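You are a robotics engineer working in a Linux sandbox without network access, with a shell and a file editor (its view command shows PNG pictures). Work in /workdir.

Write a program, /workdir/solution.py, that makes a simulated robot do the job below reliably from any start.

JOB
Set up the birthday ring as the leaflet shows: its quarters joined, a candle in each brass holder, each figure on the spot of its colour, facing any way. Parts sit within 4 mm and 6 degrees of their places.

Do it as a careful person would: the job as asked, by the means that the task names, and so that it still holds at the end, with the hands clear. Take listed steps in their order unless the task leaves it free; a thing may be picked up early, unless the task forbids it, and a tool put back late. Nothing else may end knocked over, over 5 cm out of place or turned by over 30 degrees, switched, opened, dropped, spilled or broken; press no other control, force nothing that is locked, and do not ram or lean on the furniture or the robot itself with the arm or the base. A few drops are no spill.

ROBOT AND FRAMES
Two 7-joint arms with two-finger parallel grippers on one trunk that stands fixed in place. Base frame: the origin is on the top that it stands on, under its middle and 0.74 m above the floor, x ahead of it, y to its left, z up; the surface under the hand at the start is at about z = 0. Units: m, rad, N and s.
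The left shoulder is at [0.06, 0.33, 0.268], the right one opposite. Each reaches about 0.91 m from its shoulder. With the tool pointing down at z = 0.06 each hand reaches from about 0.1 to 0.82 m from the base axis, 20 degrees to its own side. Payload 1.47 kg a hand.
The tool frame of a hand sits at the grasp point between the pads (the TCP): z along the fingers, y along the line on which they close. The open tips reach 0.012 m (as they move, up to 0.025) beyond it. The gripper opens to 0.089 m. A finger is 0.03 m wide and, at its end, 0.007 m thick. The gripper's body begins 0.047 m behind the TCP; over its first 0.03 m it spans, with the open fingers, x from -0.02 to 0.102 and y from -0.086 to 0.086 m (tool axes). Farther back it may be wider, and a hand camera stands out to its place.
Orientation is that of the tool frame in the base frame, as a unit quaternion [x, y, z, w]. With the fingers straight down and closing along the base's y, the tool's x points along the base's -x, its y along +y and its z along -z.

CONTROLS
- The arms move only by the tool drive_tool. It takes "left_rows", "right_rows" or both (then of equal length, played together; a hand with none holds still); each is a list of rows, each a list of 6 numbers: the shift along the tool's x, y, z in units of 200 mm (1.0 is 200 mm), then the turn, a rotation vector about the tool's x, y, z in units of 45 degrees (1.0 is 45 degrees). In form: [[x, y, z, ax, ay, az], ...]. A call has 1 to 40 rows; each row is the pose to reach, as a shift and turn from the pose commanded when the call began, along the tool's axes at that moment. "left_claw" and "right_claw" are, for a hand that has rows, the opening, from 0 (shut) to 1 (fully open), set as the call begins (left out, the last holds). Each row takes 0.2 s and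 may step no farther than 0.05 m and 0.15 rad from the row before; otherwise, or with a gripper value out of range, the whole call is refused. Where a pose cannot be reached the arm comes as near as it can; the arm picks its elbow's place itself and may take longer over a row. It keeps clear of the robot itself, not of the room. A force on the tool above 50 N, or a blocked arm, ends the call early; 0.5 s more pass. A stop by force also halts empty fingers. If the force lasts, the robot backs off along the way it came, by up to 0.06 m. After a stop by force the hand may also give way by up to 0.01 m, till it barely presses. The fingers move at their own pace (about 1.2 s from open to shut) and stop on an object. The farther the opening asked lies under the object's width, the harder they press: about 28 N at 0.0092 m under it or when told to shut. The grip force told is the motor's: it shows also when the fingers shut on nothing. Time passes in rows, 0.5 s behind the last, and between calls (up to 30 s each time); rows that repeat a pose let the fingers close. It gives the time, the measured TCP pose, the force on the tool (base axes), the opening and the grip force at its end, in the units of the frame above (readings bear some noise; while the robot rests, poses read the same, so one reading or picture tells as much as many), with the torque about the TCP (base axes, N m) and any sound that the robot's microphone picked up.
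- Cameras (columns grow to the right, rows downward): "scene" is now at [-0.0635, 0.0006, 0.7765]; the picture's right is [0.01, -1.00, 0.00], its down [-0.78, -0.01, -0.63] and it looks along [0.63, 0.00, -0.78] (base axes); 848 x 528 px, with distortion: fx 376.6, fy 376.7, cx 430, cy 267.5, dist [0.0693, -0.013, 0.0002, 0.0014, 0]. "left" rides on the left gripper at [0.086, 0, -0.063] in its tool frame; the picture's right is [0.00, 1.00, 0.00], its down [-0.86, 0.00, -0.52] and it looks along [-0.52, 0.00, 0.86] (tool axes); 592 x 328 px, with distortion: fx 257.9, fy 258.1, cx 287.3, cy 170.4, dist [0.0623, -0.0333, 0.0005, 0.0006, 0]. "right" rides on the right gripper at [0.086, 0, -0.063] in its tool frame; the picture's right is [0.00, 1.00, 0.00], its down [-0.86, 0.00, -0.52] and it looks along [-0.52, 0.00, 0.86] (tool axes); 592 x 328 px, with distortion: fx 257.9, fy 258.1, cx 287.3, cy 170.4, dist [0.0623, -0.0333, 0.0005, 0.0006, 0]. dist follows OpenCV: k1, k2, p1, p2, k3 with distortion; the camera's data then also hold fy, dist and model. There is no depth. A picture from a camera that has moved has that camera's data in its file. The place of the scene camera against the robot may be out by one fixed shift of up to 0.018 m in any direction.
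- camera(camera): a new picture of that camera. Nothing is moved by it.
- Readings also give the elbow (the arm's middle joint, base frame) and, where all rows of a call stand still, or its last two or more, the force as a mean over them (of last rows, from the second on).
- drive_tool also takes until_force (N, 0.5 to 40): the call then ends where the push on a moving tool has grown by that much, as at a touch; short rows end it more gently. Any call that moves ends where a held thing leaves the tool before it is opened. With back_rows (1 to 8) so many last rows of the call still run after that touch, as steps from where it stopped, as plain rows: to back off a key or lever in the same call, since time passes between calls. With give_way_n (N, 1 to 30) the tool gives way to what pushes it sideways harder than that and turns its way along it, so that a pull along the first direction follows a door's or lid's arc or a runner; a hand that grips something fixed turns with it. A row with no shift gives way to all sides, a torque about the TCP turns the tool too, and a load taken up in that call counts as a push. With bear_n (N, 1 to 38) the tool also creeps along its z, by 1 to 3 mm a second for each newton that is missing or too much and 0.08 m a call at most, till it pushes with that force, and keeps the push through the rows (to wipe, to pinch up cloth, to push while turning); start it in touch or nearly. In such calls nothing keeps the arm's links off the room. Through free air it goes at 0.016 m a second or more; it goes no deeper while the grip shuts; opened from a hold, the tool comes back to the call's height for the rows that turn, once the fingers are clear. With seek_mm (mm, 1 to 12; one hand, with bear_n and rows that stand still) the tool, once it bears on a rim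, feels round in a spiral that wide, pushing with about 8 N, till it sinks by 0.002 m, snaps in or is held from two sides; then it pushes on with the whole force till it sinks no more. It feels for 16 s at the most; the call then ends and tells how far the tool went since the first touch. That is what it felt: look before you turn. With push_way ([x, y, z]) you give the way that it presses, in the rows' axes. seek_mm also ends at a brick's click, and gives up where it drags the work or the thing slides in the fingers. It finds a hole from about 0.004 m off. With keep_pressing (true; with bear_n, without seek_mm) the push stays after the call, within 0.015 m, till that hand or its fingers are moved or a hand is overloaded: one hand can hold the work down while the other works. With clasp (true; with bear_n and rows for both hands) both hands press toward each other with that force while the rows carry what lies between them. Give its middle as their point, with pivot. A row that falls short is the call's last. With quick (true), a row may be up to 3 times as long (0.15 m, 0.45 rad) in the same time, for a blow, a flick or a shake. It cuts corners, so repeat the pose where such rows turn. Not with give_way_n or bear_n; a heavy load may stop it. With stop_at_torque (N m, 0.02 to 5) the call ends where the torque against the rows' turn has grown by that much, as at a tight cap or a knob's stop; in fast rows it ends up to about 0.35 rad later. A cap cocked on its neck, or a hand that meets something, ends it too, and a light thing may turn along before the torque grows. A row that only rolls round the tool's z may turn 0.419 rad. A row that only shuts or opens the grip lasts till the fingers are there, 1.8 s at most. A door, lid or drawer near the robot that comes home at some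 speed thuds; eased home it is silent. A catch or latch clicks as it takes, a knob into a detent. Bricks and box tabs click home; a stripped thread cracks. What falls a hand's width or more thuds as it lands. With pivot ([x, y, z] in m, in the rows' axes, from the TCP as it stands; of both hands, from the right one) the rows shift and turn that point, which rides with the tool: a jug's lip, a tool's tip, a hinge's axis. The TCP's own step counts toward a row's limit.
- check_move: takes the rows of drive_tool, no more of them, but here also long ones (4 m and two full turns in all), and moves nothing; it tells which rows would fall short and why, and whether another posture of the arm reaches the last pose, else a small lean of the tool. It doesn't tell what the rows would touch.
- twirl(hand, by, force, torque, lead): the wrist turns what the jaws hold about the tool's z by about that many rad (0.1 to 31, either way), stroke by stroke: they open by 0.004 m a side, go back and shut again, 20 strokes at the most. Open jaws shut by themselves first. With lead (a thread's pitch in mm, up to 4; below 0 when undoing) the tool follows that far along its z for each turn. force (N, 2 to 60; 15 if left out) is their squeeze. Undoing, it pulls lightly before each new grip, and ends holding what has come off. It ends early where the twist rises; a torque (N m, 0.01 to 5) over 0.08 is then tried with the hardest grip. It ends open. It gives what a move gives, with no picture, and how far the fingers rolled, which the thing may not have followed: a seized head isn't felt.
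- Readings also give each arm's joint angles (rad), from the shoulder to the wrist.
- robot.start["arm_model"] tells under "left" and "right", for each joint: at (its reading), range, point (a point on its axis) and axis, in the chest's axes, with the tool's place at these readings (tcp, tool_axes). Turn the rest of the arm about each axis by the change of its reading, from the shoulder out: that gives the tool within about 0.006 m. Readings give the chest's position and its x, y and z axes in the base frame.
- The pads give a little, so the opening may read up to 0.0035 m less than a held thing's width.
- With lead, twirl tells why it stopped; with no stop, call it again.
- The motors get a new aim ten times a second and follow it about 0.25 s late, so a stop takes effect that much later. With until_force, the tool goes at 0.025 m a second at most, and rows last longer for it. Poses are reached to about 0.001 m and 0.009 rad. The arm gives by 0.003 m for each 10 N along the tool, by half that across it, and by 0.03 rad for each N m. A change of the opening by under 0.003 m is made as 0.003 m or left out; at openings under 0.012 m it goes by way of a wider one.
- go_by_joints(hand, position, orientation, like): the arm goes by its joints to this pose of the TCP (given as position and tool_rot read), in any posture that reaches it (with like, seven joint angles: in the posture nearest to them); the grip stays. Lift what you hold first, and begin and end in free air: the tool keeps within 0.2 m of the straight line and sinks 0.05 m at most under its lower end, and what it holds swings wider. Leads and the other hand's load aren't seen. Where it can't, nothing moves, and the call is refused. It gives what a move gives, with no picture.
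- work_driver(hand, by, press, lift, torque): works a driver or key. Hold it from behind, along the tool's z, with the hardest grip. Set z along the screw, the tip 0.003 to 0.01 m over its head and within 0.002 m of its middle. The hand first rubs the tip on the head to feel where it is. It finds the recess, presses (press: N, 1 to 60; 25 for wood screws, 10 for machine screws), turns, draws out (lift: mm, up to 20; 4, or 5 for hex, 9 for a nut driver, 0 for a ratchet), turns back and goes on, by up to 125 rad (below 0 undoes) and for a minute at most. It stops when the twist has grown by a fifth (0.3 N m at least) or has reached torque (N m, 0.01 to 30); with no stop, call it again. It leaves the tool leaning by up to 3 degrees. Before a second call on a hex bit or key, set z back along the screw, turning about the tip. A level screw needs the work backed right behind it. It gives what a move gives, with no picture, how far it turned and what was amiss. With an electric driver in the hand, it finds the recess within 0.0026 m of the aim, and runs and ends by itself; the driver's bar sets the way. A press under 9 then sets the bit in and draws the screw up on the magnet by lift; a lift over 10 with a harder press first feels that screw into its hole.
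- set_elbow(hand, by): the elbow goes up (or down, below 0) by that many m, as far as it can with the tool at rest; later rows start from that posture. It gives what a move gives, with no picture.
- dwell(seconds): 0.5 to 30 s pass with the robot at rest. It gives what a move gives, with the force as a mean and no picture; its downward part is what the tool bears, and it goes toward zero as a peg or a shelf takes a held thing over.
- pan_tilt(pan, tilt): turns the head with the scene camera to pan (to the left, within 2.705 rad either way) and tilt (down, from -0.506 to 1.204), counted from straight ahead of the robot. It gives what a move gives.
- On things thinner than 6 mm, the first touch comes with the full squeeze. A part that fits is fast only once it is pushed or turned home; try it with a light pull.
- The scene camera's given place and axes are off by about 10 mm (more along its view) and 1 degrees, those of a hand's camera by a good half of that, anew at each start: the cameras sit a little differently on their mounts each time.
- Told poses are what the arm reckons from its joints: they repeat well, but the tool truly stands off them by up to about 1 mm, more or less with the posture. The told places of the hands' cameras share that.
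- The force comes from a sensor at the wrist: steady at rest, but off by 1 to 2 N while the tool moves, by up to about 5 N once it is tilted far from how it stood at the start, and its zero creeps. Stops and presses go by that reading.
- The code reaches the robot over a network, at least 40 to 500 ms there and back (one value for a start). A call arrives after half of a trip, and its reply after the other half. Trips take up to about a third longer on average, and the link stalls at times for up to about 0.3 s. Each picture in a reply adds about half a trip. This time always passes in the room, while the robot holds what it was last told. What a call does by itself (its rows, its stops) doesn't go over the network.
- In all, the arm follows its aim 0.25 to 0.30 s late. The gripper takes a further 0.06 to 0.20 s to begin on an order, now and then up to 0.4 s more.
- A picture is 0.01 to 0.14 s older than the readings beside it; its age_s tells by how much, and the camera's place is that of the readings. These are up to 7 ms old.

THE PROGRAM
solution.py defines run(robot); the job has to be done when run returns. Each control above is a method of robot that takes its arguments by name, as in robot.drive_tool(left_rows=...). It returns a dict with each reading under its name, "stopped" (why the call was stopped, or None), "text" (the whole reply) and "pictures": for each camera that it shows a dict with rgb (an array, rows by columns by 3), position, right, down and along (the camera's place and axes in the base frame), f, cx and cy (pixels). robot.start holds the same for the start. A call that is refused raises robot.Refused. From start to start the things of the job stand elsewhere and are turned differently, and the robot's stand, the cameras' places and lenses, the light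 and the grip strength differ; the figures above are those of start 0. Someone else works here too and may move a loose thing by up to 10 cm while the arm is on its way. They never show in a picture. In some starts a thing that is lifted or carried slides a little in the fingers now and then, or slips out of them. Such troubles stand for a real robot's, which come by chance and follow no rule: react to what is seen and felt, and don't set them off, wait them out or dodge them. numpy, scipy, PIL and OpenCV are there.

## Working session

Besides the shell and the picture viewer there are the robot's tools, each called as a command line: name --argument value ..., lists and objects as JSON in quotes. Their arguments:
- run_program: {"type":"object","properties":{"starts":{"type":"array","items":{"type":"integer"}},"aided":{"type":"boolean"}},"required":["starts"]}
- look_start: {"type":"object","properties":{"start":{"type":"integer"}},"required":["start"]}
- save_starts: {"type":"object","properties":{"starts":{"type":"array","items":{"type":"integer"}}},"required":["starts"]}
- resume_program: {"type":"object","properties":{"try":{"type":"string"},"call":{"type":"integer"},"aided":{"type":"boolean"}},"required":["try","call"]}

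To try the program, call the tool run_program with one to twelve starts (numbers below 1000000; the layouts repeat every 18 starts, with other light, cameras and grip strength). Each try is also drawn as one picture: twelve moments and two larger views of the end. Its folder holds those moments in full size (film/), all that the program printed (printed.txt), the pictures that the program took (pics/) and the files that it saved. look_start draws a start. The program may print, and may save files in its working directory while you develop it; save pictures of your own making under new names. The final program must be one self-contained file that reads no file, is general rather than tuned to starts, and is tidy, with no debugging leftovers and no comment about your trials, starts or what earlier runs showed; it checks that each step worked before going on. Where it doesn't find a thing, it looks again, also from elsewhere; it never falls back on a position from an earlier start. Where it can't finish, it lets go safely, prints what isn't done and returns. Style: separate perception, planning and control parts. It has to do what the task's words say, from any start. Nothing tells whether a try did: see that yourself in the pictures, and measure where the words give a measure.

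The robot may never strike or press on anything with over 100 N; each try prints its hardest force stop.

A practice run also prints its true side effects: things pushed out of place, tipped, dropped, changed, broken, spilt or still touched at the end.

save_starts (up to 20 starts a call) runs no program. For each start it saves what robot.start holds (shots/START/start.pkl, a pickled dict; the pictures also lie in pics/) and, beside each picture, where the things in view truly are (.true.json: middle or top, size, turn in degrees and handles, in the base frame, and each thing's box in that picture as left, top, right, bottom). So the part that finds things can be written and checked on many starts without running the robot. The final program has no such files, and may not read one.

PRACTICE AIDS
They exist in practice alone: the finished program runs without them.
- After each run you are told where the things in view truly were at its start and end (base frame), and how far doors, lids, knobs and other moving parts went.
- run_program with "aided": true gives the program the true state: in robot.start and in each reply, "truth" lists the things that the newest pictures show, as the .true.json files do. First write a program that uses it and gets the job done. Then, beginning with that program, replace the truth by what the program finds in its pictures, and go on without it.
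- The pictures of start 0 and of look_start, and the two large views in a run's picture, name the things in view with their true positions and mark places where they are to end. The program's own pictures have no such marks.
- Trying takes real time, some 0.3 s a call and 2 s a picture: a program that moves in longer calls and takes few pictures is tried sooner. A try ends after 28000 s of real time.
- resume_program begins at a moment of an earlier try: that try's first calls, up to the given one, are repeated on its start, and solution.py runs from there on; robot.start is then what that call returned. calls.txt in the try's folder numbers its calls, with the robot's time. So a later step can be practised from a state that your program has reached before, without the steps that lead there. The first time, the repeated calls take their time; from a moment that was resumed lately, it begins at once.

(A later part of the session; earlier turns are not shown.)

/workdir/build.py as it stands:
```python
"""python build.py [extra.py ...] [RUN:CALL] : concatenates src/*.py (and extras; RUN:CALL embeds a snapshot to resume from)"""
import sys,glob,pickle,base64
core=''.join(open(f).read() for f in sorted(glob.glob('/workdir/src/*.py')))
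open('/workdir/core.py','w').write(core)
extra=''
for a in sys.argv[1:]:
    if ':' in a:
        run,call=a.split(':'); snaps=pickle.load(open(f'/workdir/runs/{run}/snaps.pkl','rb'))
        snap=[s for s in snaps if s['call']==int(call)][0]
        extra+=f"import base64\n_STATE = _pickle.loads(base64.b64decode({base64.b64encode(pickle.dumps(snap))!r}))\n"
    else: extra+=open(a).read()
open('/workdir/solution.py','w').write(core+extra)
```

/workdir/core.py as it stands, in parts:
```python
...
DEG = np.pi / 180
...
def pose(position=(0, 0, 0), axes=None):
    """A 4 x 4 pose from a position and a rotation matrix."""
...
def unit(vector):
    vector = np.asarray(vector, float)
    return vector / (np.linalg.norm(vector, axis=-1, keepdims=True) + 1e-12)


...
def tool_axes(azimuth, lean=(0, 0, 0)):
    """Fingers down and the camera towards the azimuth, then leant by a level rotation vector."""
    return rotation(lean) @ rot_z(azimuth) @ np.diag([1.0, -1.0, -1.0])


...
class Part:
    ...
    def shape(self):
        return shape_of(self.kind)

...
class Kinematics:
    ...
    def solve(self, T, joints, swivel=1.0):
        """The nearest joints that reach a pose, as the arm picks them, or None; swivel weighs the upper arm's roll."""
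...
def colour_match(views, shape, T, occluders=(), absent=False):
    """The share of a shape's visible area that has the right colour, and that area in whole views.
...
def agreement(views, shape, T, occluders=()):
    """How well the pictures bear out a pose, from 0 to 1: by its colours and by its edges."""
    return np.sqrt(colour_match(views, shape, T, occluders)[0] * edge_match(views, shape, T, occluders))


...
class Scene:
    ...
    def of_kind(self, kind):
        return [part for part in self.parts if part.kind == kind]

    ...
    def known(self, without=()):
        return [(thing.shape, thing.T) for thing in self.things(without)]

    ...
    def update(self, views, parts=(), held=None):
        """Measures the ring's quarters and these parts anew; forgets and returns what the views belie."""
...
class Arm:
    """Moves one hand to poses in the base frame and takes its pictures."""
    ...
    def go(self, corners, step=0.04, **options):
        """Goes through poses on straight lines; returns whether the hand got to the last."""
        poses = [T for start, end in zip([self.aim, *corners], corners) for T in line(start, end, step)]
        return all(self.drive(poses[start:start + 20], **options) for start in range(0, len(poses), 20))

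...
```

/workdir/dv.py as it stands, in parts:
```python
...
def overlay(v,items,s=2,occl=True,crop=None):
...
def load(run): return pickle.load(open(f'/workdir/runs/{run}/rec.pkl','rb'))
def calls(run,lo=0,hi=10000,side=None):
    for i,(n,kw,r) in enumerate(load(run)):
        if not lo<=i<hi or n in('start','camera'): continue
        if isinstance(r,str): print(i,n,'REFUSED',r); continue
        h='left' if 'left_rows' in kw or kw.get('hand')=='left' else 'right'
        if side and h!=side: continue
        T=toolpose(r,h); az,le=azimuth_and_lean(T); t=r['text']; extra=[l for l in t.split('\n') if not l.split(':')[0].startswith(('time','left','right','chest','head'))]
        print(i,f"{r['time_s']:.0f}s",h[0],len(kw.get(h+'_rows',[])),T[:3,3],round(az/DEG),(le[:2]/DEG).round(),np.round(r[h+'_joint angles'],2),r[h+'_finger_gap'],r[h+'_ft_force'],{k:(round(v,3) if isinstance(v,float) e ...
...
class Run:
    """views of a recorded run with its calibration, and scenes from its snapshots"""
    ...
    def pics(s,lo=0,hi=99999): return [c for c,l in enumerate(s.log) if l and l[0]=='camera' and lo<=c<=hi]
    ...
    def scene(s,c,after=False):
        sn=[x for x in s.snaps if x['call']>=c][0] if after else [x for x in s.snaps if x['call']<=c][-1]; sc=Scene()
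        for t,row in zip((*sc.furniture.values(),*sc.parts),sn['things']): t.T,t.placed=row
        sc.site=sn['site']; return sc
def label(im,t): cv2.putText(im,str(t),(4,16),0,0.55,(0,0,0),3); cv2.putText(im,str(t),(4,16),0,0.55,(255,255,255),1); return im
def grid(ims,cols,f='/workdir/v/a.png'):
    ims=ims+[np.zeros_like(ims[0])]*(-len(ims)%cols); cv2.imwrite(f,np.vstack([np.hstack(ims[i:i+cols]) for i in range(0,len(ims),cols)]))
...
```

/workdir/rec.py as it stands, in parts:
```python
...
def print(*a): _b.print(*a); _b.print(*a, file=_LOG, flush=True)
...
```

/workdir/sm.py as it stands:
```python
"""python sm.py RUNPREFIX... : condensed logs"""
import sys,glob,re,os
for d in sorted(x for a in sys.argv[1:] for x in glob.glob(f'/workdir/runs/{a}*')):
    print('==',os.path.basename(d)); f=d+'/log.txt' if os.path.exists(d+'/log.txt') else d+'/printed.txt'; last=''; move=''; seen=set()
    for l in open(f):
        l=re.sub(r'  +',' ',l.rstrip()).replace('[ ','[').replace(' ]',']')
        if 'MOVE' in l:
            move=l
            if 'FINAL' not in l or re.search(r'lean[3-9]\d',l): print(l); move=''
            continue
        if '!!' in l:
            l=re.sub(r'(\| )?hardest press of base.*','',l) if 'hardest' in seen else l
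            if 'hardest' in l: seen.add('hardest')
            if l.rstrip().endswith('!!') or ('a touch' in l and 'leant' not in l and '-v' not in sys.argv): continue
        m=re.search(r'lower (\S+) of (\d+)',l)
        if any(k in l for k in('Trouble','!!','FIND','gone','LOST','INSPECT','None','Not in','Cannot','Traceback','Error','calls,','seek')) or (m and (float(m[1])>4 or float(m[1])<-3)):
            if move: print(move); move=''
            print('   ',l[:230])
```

```bash
cd /workdir && python - <<'E'
from dv import *
calls('019_start915')
L=load('019_start915')
print(L[0][2]['left_position'],L[0][2]['left_joint angles'],L[0][2]['left_elbow'])
for n,kw,r in L[1:]: print(r['left_moment'],r['left_ft_force'],r['left_elbow'])
E
cat runs/019_start915/calls.txt | cut -c1-200; python sm.py 019_start54
```

```text
1 2s l 5 [0.2722 0.669  0.2841] -180 [-0. -0.] [-0.64 -0.28 -0.33  2.15 -0.09  1.26  2.21] 0.0888 [0.3, 0.6, -0.9] {'until_force': 4.0} stopped in row 1 (left hand): the force on the tool changed by as much as was asked; the commanded pose now lies on the row's line, as far along as the tool got
2 3s l 10 [0.2718 0.6684 0.2846] 179 [-0. -0.] [-0.64 -0.28 -0.33  2.15 -0.09  1.26  2.2 ] 0.0888 [0.4, 0.6, -1.2] {'until_force': 4.0} stopped in row 1 (left hand): the force on the tool changed by as much as was asked; the commanded pose now lies on the row's line, as far along as the tool got
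3 5s l 6 [0.2719 0.6685 0.2842] 180 [-0. -0.] [-0.64 -0.28 -0.33  2.15 -0.09  1.26  2.2 ] 0.0888 [0.6, 0.8, -1.9] {'until_force': 4.0} stopped in row 1 (left hand): the force on the tool changed by as much as was asked; the commanded pose now lies on the row's line, as far along as the tool got
4 6s l 11 [0.2719 0.6687 0.2846] 180 [-0. -0.] [-0.64 -0.28 -0.33  2.15 -0.09  1.26  2.2 ] 0.0888 [0.1, 0.2, -0.1] {'until_force': 4.0} stopped in row 1 (left hand): the force on the tool changed by as much as was asked; the commanded pose now lies on the row's line, as far along as the tool got
5 7s l 7 [0.2721 0.6687 0.2846] 180 [-0. -0.] [-0.64 -0.28 -0.33  2.15 -0.09  1.26  2.2 ] 0.0888 [0.3, 1.0, -1.1] {'until_force': 4.0} stopped in row 1 (left hand): the force on the tool changed by as much as was asked; the commanded pose now lies on the row's line, as far along as the tool got
6 9s l 12 [0.272  0.6684 0.2847] 179 [-0. -0.] [-0.64 -0.28 -0.33  2.15 -0.09  1.26  2.2 ] 0.0888 [1.0, 0.7, -1.1] {'until_force': 4.0} stopped in row 1 (left hand): the force on the tool changed by as much as was asked; the commanded pose now lies on the row's line, as far along as the tool got
[0.2716, 0.6695, 0.2624] [-0.644, -0.269, -0.335, 2.203, -0.093, 1.196, 2.21] [0.0258, 0.326, 0.564]
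[-0.05, -0.08, -0.07] [0.3, 0.6, -0.9] [0.0228, 0.3241, 0.5628]
[-0.03, -0.1, -0.08] [0.4, 0.6, -1.2] [0.0228, 0.3241, 0.5628]
[-0.05, -0.17, -0.08] [0.6, 0.8, -1.9] [0.0228, 0.3241, 0.5628]
[-0.04, -0.02, -0.04] [0.1, 0.2, -0.1] [0.0228, 0.3241, 0.5628]
[-0.1, -0.09, -0.08] [0.3, 1.0, -1.1] [0.023, 0.3232, 0.5629]
[-0.05, -0.06, -0.07] [1.0, 0.7, -1.1] [0.023, 0.3242, 0.563]
1 2.0 s drive_tool
2 3.4 s drive_tool
3 4.7 s drive_tool
4 6.0 s drive_tool
5 7.3 s drive_tool
6 8.6 s drive_tool
== 019_start54
    [63] FIND 17 views 27s
[104] MOVE green r c0.4 (g0.0 p0.2 r0.1) w50 [0.666 -0.265 0.035] az-86 lean0 -> [0.556 -0.094 0.026] az30 lean0 FINAL t=191
    [114] !! stopped (right hand): the held thing left the tool; the commanded pose is now the measured one
    Trouble: the green slipped out of the fingers.
    [123] FIND 4 views 1s green:0.94@[0.626 -0.162 0.019]/0
[219] MOVE holder l c4.3 (g0.6 p1.8 r0.1) w21 [0.545 0.416 0.044] az-44 lean30 -> [0.409 -0.053 0.05] az-0 lean30 FINAL t=402
    [227] held None
    Trouble: the fingers did not close on the holder as they should.
[238] MOVE holder l c5.3 (g0.6 p1.8 r0.1) w21 [0.544 0.415 0.044] az-44 lean31 -> [0.409 -0.053 0.05] az-0 lean30 FINAL t=432
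    [250] held None
    Trouble: the fingers did not close on the holder as they should.
[262] MOVE holder l c6.3 (g0.6 p1.8 r0.1) w21 [0.544 0.415 0.044] az-44 lean31 -> [0.409 -0.053 0.05] az-0 lean30 FINAL t=470
    [274] held None
    Trouble: the fingers did not close on the holder as they should.
[286] MOVE holder l c3.8 (g1.2 p1.1 r0.4) w21 [0.542 0.417 0.046] az-89 lean21 -> [0.407 -0.052 0.053] az-45 lean20 FINAL t=509
    [307] lower 11.4 of 14 gap 0.0192 off (-2.8 -0.3)
[370] MOVE candle l c0.4 (g0.0 p0.0 r0.0) w12 [0.443 0.371 0.071] az6 lean0 -> [0.664 0.363 0.073] az-2 lean0 tilt0 t=670
[389] MOVE lighthouse l c3.8 (g0.0 p1.3 r0.0) w12 [0.472 0.412 0.053] az31 lean40 -> [0.552 0.101 0.06] az-30 lean40 FINAL t=708
[431] MOVE four l c0.2 (g0.0 p0.0 r0.0) w12 [0.512 0.246 0.062] az-92 lean1 -> [0.448 -0.094 0.062] az-45 lean0 FINAL t=784
    [432] sweep l 1/1 3.1s [0.38 0.06 -0.2 2.19 0.04 0.9 -1.44] (0.1 0.8 0.2)(-0.2 0.0 0.4) !! joints off 0.20
[466] MOVE fish l c0.2 (g0.0 p0.0 r0.0) w12 [0.517 0.369 0.062] az-92 lean1 -> [0.503 -0.107 0.061] az-46 lean0 FINAL t=853
    [468] sweep l 1/2 4.3s [0.1 0.04 -0.19 2.21 0.04 0.88 -1.72] (0.2 0.4 -0.0)(-0.1 -0.1 0.3) !! joints off 0.19
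[485] MOVE candle l c0.0 (g0.0 p0.0 r0.0) w12 [0.438 0.247 0.072] az-14 lean0 -> [0.447 0.098 0.087] az-31 lean0 FINAL t=889
    [496] sweep l 1/1 2.0s [0.37 -0.01 0.17 2.19 -0. 0.96 0.] (0.3 1.3 -0.3)(-0.1 -0.2 -0.1) !! joints off 0.17
[542] MOVE candle l c0.0 (g0.0 p0.0 r0.0) w12 [0.666 0.363 0.073] az-2 lean0 -> [0.558 -0.093 0.089] az-45 lean0 FINAL t=997
    [560] INSPECT
    577 calls, 171 pictures, 1791s real, cpu 77s
```

View /workdir/runs/019_start915/film.png

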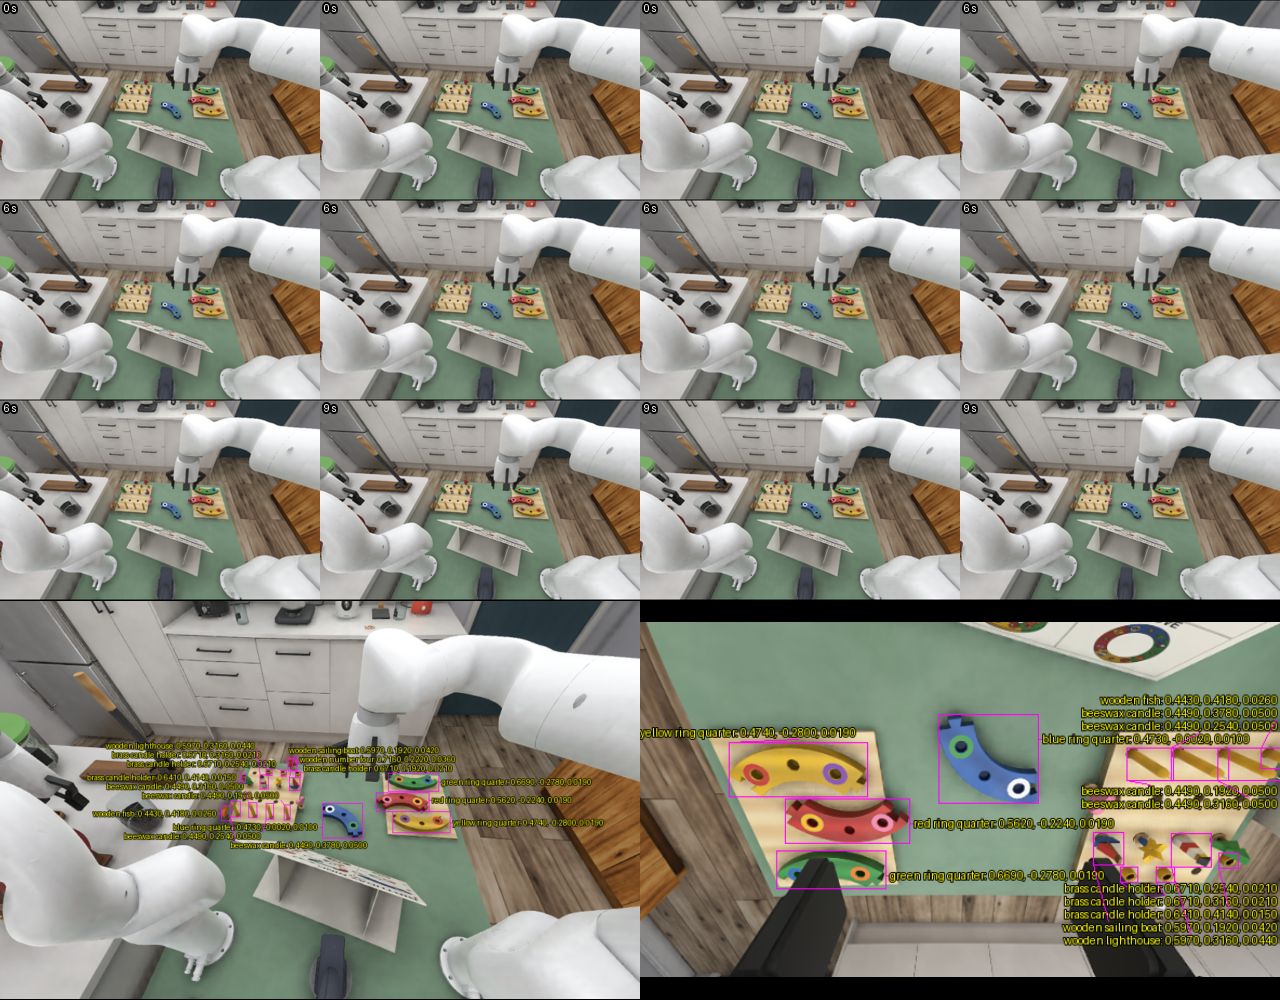

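```bash
cd /workdir && cat > x_cnt.py <<'E'


def run(robot):
    import pickle
    out = []
    for pan, tilt in ((1.0, 0.7), (1.4, 0.7)):
        robot.pan_tilt(pan=pan, tilt=tilt)
        out.append(robot.camera(camera="scene")["pictures"]["scene"])
    robot.pan_tilt(pan=0, tilt=0.9)
    st = pickle.loads(base64.b64decode(START))
    robot.start.update({k: v for k, v in st.items() if k not in robot.start})
    arm = Arm(robot, "left")
    for p, az in (((0.55, 0.30, 0.42), -90), ((0.42, 0.32, 0.45), -90), ((0.32, 0.34, 0.45), -80), ((0.32, 0.34, 0.33), -70)):
        T = pose(p, tool_axes(az * DEG, (25 * DEG, 0, 0)))
        arm.go([T])
        out.append(robot.camera(camera="left")["pictures"]["left"])
    pickle.dump(out, open("cnt.pkl", "wb"))
E
python - <<'E'
import pickle,base64
L=pickle.load(open('/workdir/runs/019_start54/rec.pkl','rb')); st=L[0][2]
open('/workdir/v/st.py','w').write(f"\nimport base64\nSTART={base64.b64encode(pickle.dumps({'arm_model':st['arm_model']}))!r}\n")
for i in range(6): print(i,L[i][0])
E
head -5 runs/019_start54/calls.txt; python build.py v/st.py x_cnt.py
```

```text
0 start
1 drive_tool
2 drive_tool
3 go_by_joints
4 go_by_joints
5 camera
1 8.5 s drive_tool
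2 16.2 s drive_tool
3 18.3 s go_by_joints
4 20.5 s go_by_joints
5 20.6 s camera
```

resume_program --try "019_start54" --call 5

```text
start 54: the program ran to its end; ended at 34 s after 13 calls; force stops 0; side effects: none; picture: runs/020_start54/film.png
truly, at the start (base frame, m): blue ring quarter middle [0.49, -0.002, 0.01], turned -138.0 degrees; green ring quarter middle [0.677, -0.265, 0.019], turned 94.0 degrees; yellow ring quarter middle [0.482, -0.277, 0.019], turned 94.0 degrees; red ring quarter middle [0.579, -0.271, 0.019], turned 94.0 degrees; brass candle holder middle [0.657, 0.177, 0.021], turned 88.0 degrees; beeswax candle middle [0.435, 0.185, 0.05], turned 88.0 degrees; brass candle holder middle [0.714, 0.277, 0.015], turned -156.0 degrees; beeswax candle middle [0.438, 0.247, 0.05], turned 88.0 degrees; brass candle holder middle [0.544, 0.416, 0.015], turned 75.0 degrees; beeswax candle middle [0.44, 0.309, 0.05], turned 88.0 degrees; brass candle holder middle [0.686, 0.417, 0.015], turned -70.0 degrees; beeswax candle middle [0.442, 0.371, 0.05], turned 88.0 degrees; wooden number four middle [0.512, 0.244, 0.042], turned 88.0 degrees; wooden sailing boat middle [0.711, 0.228, 0.036], turned 83.0 degrees; wooden fish middle [0.516, 0.368, 0.032], turned 88.0 degrees; wooden lighthouse middle [0.478, 0.415, 0.038], turned -149.0 degrees
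truly, at the end (base frame, m): blue ring quarter middle [0.49, -0.002, 0.01], turned -138.0 degrees; green ring quarter middle [0.677, -0.265, 0.019], turned 94.0 degrees; yellow ring quarter middle [0.482, -0.277, 0.019], turned 94.0 degrees; red ring quarter middle [0.579, -0.271, 0.019], turned 94.0 degrees; brass candle holder middle [0.657, 0.177, 0.021], turned 88.0 degrees; beeswax candle middle [0.435, 0.185, 0.05], turned 88.0 degrees; brass candle holder middle [0.714, 0.277, 0.015], turned -156.0 degrees; beeswax candle middle [0.438, 0.247, 0.05], turned 88.0 degrees; brass candle holder middle [0.544, 0.416, 0.015], turned 75.0 degrees; beeswax candle middle [0.44, 0.309, 0.05], turned 88.0 degrees; brass candle holder middle [0.686, 0.417, 0.015], turned -70.0 degrees; beeswax candle middle [0.442, 0.371, 0.05], turned 88.0 degrees; wooden number four middle [0.512, 0.244, 0.042], turned 88.0 degrees; wooden sailing boat middle [0.711, 0.228, 0.036], turned 83.0 degrees; wooden fish middle [0.516, 0.368, 0.032], turned 88.0 degrees; wooden lighthouse middle [0.478, 0.415, 0.038], turned -149.0 degrees
```

```bash
cd /workdir && python - <<'E'
from dv import *
P=pickle.load(open('runs/020_start54/cnt.pkl','rb'))
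ims=[]
for k,p in enumerate(P):
    print(k,np.round(p['position'],3),np.round(p['along'],2))
    im=p['rgb'][:,:,::-1].copy()
    if k>1: im=cv2.resize(im,None,fx=848/592,fy=848/592)
    im=cv2.copyMakeBorder(im,0,528-im.shape[0],0,0,0)
    ims.append(label(im,k))
grid(ims,2)
E
```

```text
0 [-0.1    0.093  0.797] [ 0.41  0.64 -0.64]
1 [-0.141  0.109  0.797] [ 0.13  0.75 -0.64]
2 [0.55  0.195 0.44 ] [-0.    0.83 -0.56]
3 [0.419 0.214 0.469] [-0.    0.83 -0.56]
4 [0.335 0.236 0.47 ] [-0.09  0.82 -0.56]
5 [0.349 0.239 0.351] [-0.18  0.8  -0.57]
```

View /workdir/v/a.png

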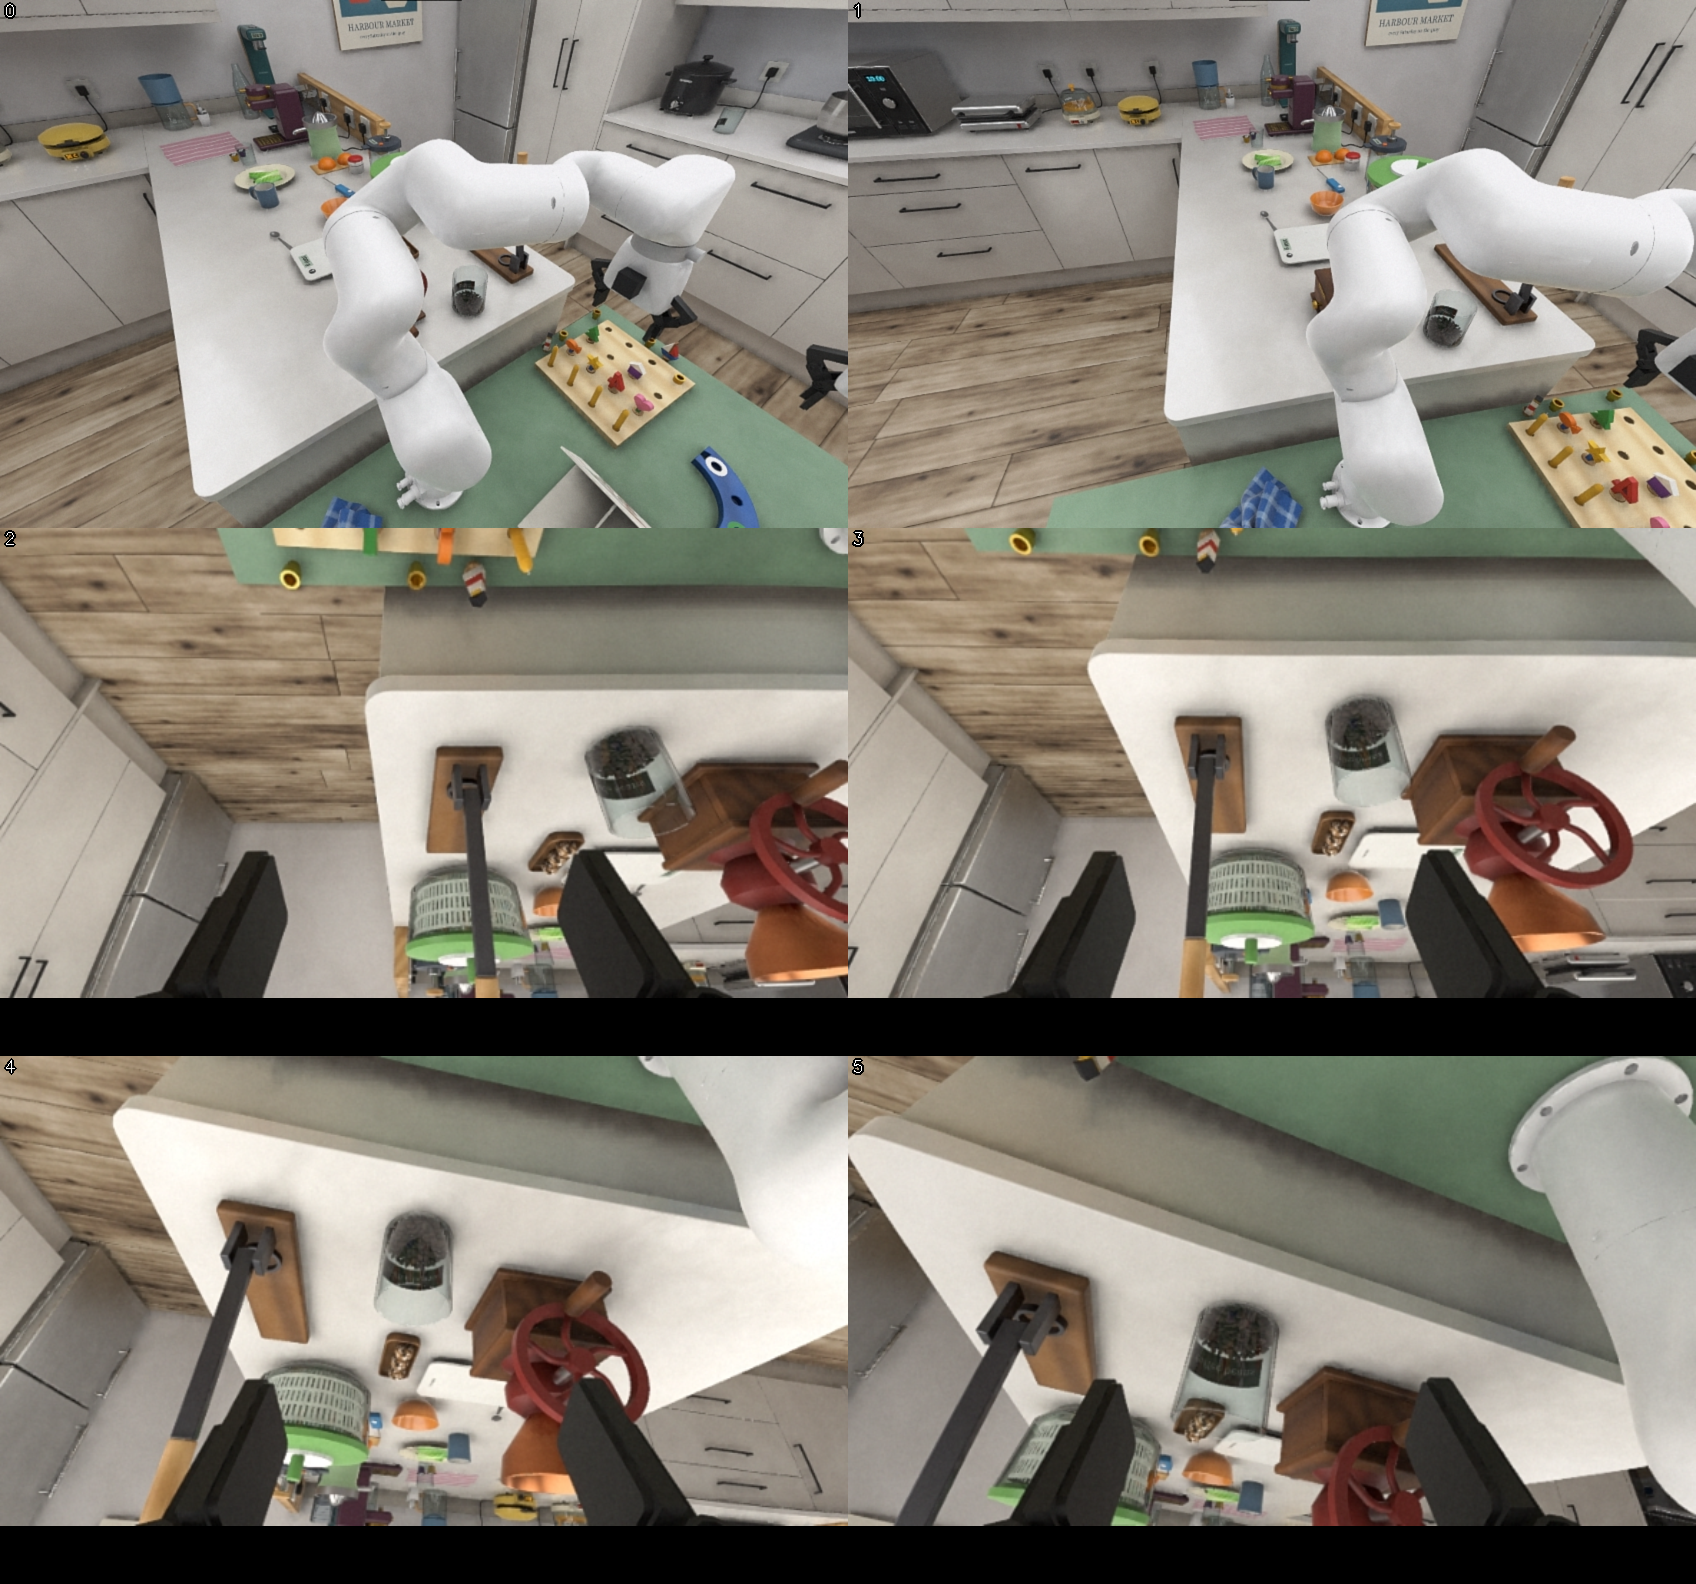

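```bash
cd /workdir && python - <<'E'
from dv import *
P=pickle.load(open('runs/020_start54/cnt.pkl','rb'))
def ray(k,u,v):
    p=P[k]; u-=848*(k%2); v-=528*(k//2); s=848/592 if k>1 else 1
    K=np.array([[p['f'],0,p['cx']],[0,p['fy'],p['cy']],[0,0,1]])
    x=cv2.undistortPoints(np.array([[[u/s,v/s]]],float),K,np.array(p['dist']))[0,0]
    return np.array(p['position']),unit(np.array([p['right'],p['down'],p['along']]).T@[*x,1])
def tri(name,*obs):
    A=0;b=0
    for o in obs:
        c,d=ray(*o); M=np.eye(3)-np.outer(d,d); A=A+M; b=b+M@c
    print(name,np.linalg.solve(A,b).round(3))
tri('hopper rim +x',(2,748,968),(3,1490,942),(4,502,1478))
tri('hopper rim -x',(3,1604,935),(4,580,1482))
tri('wheel +x',(2,750,825),(3,1474,797),(4,513,1340))
tri('wheel top',(3,1580,888),(4,600,1428))
tri('crank tip',(3,1562,735),(4,600,1280))
tri('jar top',(2,650,815),(3,1370,785),(4,413,1305),(5,1222,1410))
tri('lever grip start',(2,485,975),(3,1194,938),(4,184,1438))
tri('lever pivot',(2,470,780),(3,1208,752),(4,248,1245))
tri('spinner knob',(3,1252,955),(4,295,1478))
tri('spinner lid -x',(2,533,940),(3,1314,925),(4,369,1445))
tri('box top corner',(3,1420,842),(4,473,1372))
tri('counter corner',(2,368,692),(3,1090,657),(4,116,1110))
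for s in ('019_start54',):
    R=Run(s); print(R.snaps[0]['things'][0][0][:3,3])
for run in sorted(glob.glob('runs/01[3469]*')):
    try: print(run,pickle.load(open(run+'/snaps.pkl','rb'))[0]['things'][0][0][:2,3].round(3),end='; ')
    except Exception as e: pass
E
tail -30 runs/019_start54/log.txt | cut -c1-400 | tail -4; sed -n '/\[219\] MOVE/,/\[238\] MOVE/p' runs/019_start54/log.txt | cut -c1-200
```

```text
hopper rim +x [0.157 0.683 0.384]
hopper rim -x [0.179 0.495 0.416]
wheel +x [0.179 0.574 0.259]
wheel top [0.071 0.621 0.339]
crank tip [0.113 0.508 0.223]
jar top [0.295 0.557 0.251]
lever grip start [0.479 0.598 0.4  ]
lever pivot [0.479 0.562 0.205]
spinner knob [0.429 0.994 0.364]
spinner lid -x [0.305 1.    0.3  ]
box top corner [0.177 0.732 0.241]
counter corner [0.594 0.469 0.153]
[ 0.7593  0.4407 -0.    ]
runs/013_start19 [0.709 0.439]; runs/013_start22 [0.759 0.441]; runs/013_start23 [0.76 0.44]; runs/013_start24 [0.76  0.438]; runs/013_start28 [0.758 0.441]; runs/013_start31 [0.759 0.44 ]; runs/014_start25 [0.759 0.439]; runs/014_start27 [0.76  0.439]; runs/014_start30 [0.707 0.439]; runs/014_start34 [0.76  0.438]; runs/014_start40 [0.759 0.438]; runs/014_start46 [0.76 0.44]; runs/016_start38 [0.759 0.44 ]; runs/016_start52 [0.759 0.44 ]; runs/019_start54 [0.759 0.441]; [574]     ring blue(1.5 0.2 0.4) red(1.5 0.2 0.2) gree(0.5 0.2 0.3) yell(1.4 0.3 0.2) star(0.2 1.5 0.3) boat(0.6 1.8 0.2) tree(0.4 1.5 0.4) ligh(0.6 1.6 0.1) hous(0.6 0.7 0.4) four(0.8 0.9 1.2) hear(0.2 1.4 0.1) fish(0.5 0.7 0.4) hold(0.0 0.0 0.0) hold(0.0 0.0 0.0) hold(0.0 0.0 0.0) hold(0.0 0.0 0.0) cand(1.1 0.4 0.1) cand(1.1 1.2 0.2) cand(0.5 0.3 0.1) cand(0.1 0.8 0.2)
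[576]     sweep r 1/2 8.9s [-0.18 -0.11 -0.02  1.96  0.    1.29 -0.2 ] (-0.3 0.5 0.3)(0.2 -0.3 -0.1) 
The birthday ring is set up.
577 calls, 171 pictures, 1791s real, cpu 77s
[219] MOVE holder l c4.3 (g0.6 p1.8 r0.1) w21 [0.545 0.416 0.044] az-44 lean30 -> [ 0.409 -0.053  0.05 ] az-0 lean30 FINAL t=402
[220]     sweep l 1/1 3.9s [ 0.05  0.54 -0.    1.6  -0.36  1.41 -0.59] (0.2 0.7 0.3)(-0.1 0.0 0.2) 
[221]     refit holder (0.1 0.6 -0.0)(-0.9 0.6 0.0) 0.76
[223]     refit holder unseen
[227]     held None
Trouble: the fingers did not close on the holder as they should.
[230]     sweep l 1/1 3.0s [-0.17  0.22  0.06  2.   -0.02  0.92 -2.08] (-0.6 0.1 0.1)(-0.0 -0.2 0.0) 
[233]     sweep l 1/1 2.6s [-0.13 -0.13  0.01  2.27  0.    1.   -0.7 ] (-0.5 0.6 0.4)(-0.1 -0.2 -0.1) 
[235]     sweep l 1/1 2.5s [-0.21 -0.12  0.09  2.27  0.01  1.    0.69] (-0.2 0.3 -0.0)(0.0 -0.1 -0.0) 
[237]     sweep l 1/1 2.6s [-0.22  0.06  0.1   2.18 -0.01  0.9   2.1 ] (0.0 -0.5 -0.2)(-0.2 -0.1 0.1) 
[238]     refit star (-0.0 0.3 0.4)(0.7 0.6 0.2) 0.79
[238]     refit tree (0.2 0.3 0.2)(0.7 -1.0 0.8) 0.86
[238]     refit lighthouse (0.3 0.4 1.0)(0.4 -0.1 -0.4) 0.79
[238]     refit fish (0.2 0.1 -0.2)(-0.9 -0.6 1.0) 0.87
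[238]     refit holder (-0.7 -0.4 0.5)(0.6 0.3 0.0) 0.80
[238]     misfit (489.1 -6.2 0.7)
[238] MOVE holder l c5.3 (g0.6 p1.8 r0.1) w21 [0.544 0.415 0.044] az-44 lean31 -> [ 0.409 -0.053  0.05 ] az-0 lean30 FINAL t=432
```

```bash
cd /workdir && python - <<'E'
from dv import *
R=Run('019_start54'); sc=R.scene(219)
ims=[]
for c in (221,223,227,R.pics(290,310)[0],R.pics(290,310)[1],R.pics(290,310)[2]):
    v=R[c]; s=R.scene(c); p=min(s.of_kind('holder'),key=lambda p:np.linalg.norm(p.middle-(0.544,0.416,0)))
    print(c,v.gap,colour_match([v],p.shape,p.T,s.known([p])),agreement([v],p.shape,p.T,s.known([p])))
    ims.append(label(overlay(v,[(p.shape,p.T)],2,crop=(p.middle,200)),c))
grid(ims,3)
E
sed -n '/\[286\] MOVE/,/\[31[0-9]\] MOVE/p' runs/019_start54/log.txt | cut -c1-200
```

```text
221 0.0307 (np.float64(0.7561223877027707), np.float64(0.6250598398139101)) 0.7737415693516357
223 0.0307 (np.float64(0.3672786894315295), np.float64(0.0620299617115844)) 0.4008011814487359
227 0.0203 (np.float64(0.0), np.float64(0.0)) 0.0
292 0.0312 (np.float64(0.7689695987951076), np.float64(0.894832830553204)) 0.7762506833753233
294 0.0312 (np.float64(0.7479165979050701), np.float64(0.9042802576011375)) 0.7185706809156868
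298 0.0195 (np.float64(0.6658598491395012), np.float64(0.7922482861004312)) 0.631391169553909
[286] MOVE holder l c3.8 (g1.2 p1.1 r0.4) w21 [0.542 0.417 0.046] az-89 lean21 -> [ 0.407 -0.052  0.053] az-45 lean20 FINAL t=509
[290]     sweep l 3/4 9.1s [-0.09  0.19  0.06  2.1  -0.48  0.93 -1.29] (0.6 0.0 0.4)(0.1 0.1 0.2) 
[292]     refit holder (0.6 -0.0 -0.1)(-0.7 -1.3 -0.0) 0.80
[294]     refit holder (-0.1 0.4 -0.1)(-0.0 -0.1 -0.0) 0.74
[298]     held (0.3 0.3 0.2)(0.0 -0.3 0.2) 0.65
[301]     sweep l 1/2 4.0s [0.82 0.51 0.02 1.55 0.   1.43 0.04] (-0.3 1.0 -0.4)(-0.0 -0.1 -0.2) 
[303]     held (0.9 0.1 2.5)(-0.3 -5.1 -0.1) 0.77
[303]     refit red (-1.5 1.6 -2.3)(0.0 -0.2 -0.4) 0.95
[303]     refit yellow (0.1 0.5 0.1)(-0.2 -0.2 -0.1) 0.86
[305]     held (-0.1 -0.0 0.1)(-0.0 0.1 -0.0) 0.75
[305]     refit yellow (0.5 -1.0 1.0)(-0.1 -0.1 0.0) 0.88
[307]     press give_way_n (2.2 0.5 -5.0) 0.5deg F(0.6 -0.5 3.4)
[307]     lower 11.4 of 14 gap 0.0192 off (-2.8 -0.3)
[309]     held (2.4 0.0 0.3)(-0.0 -0.5 -0.0) 0.68
[309]     refit yellow (-0.7 0.6 -1.0)(0.1 0.1 -0.0) 0.86
[311]     press give_way_n (3.7 -0.2 -16.2) 0.2deg F(0.7 -0.9 3.7)
[311]     lower 1.4 of 14 gap 0.0192 off (-1.3 0.2)
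[314]     refit yellow (-0.1 0.2 -0.0)(-0.0 0.1 0.3) 0.90
[314]     refit holder (0.0 0.0 -0.0)(0.2 0.2 0.0) 0.66
[314]     misfit (0.9 0.0 0.1)
[314] MOVE star l c0.2 (g0.0 p0.0 r0.0) w12 [0.515 0.307 0.062] az-92 lean1 -> [0.503 0.113 0.061] az-30 lean0 FINAL t=560
```

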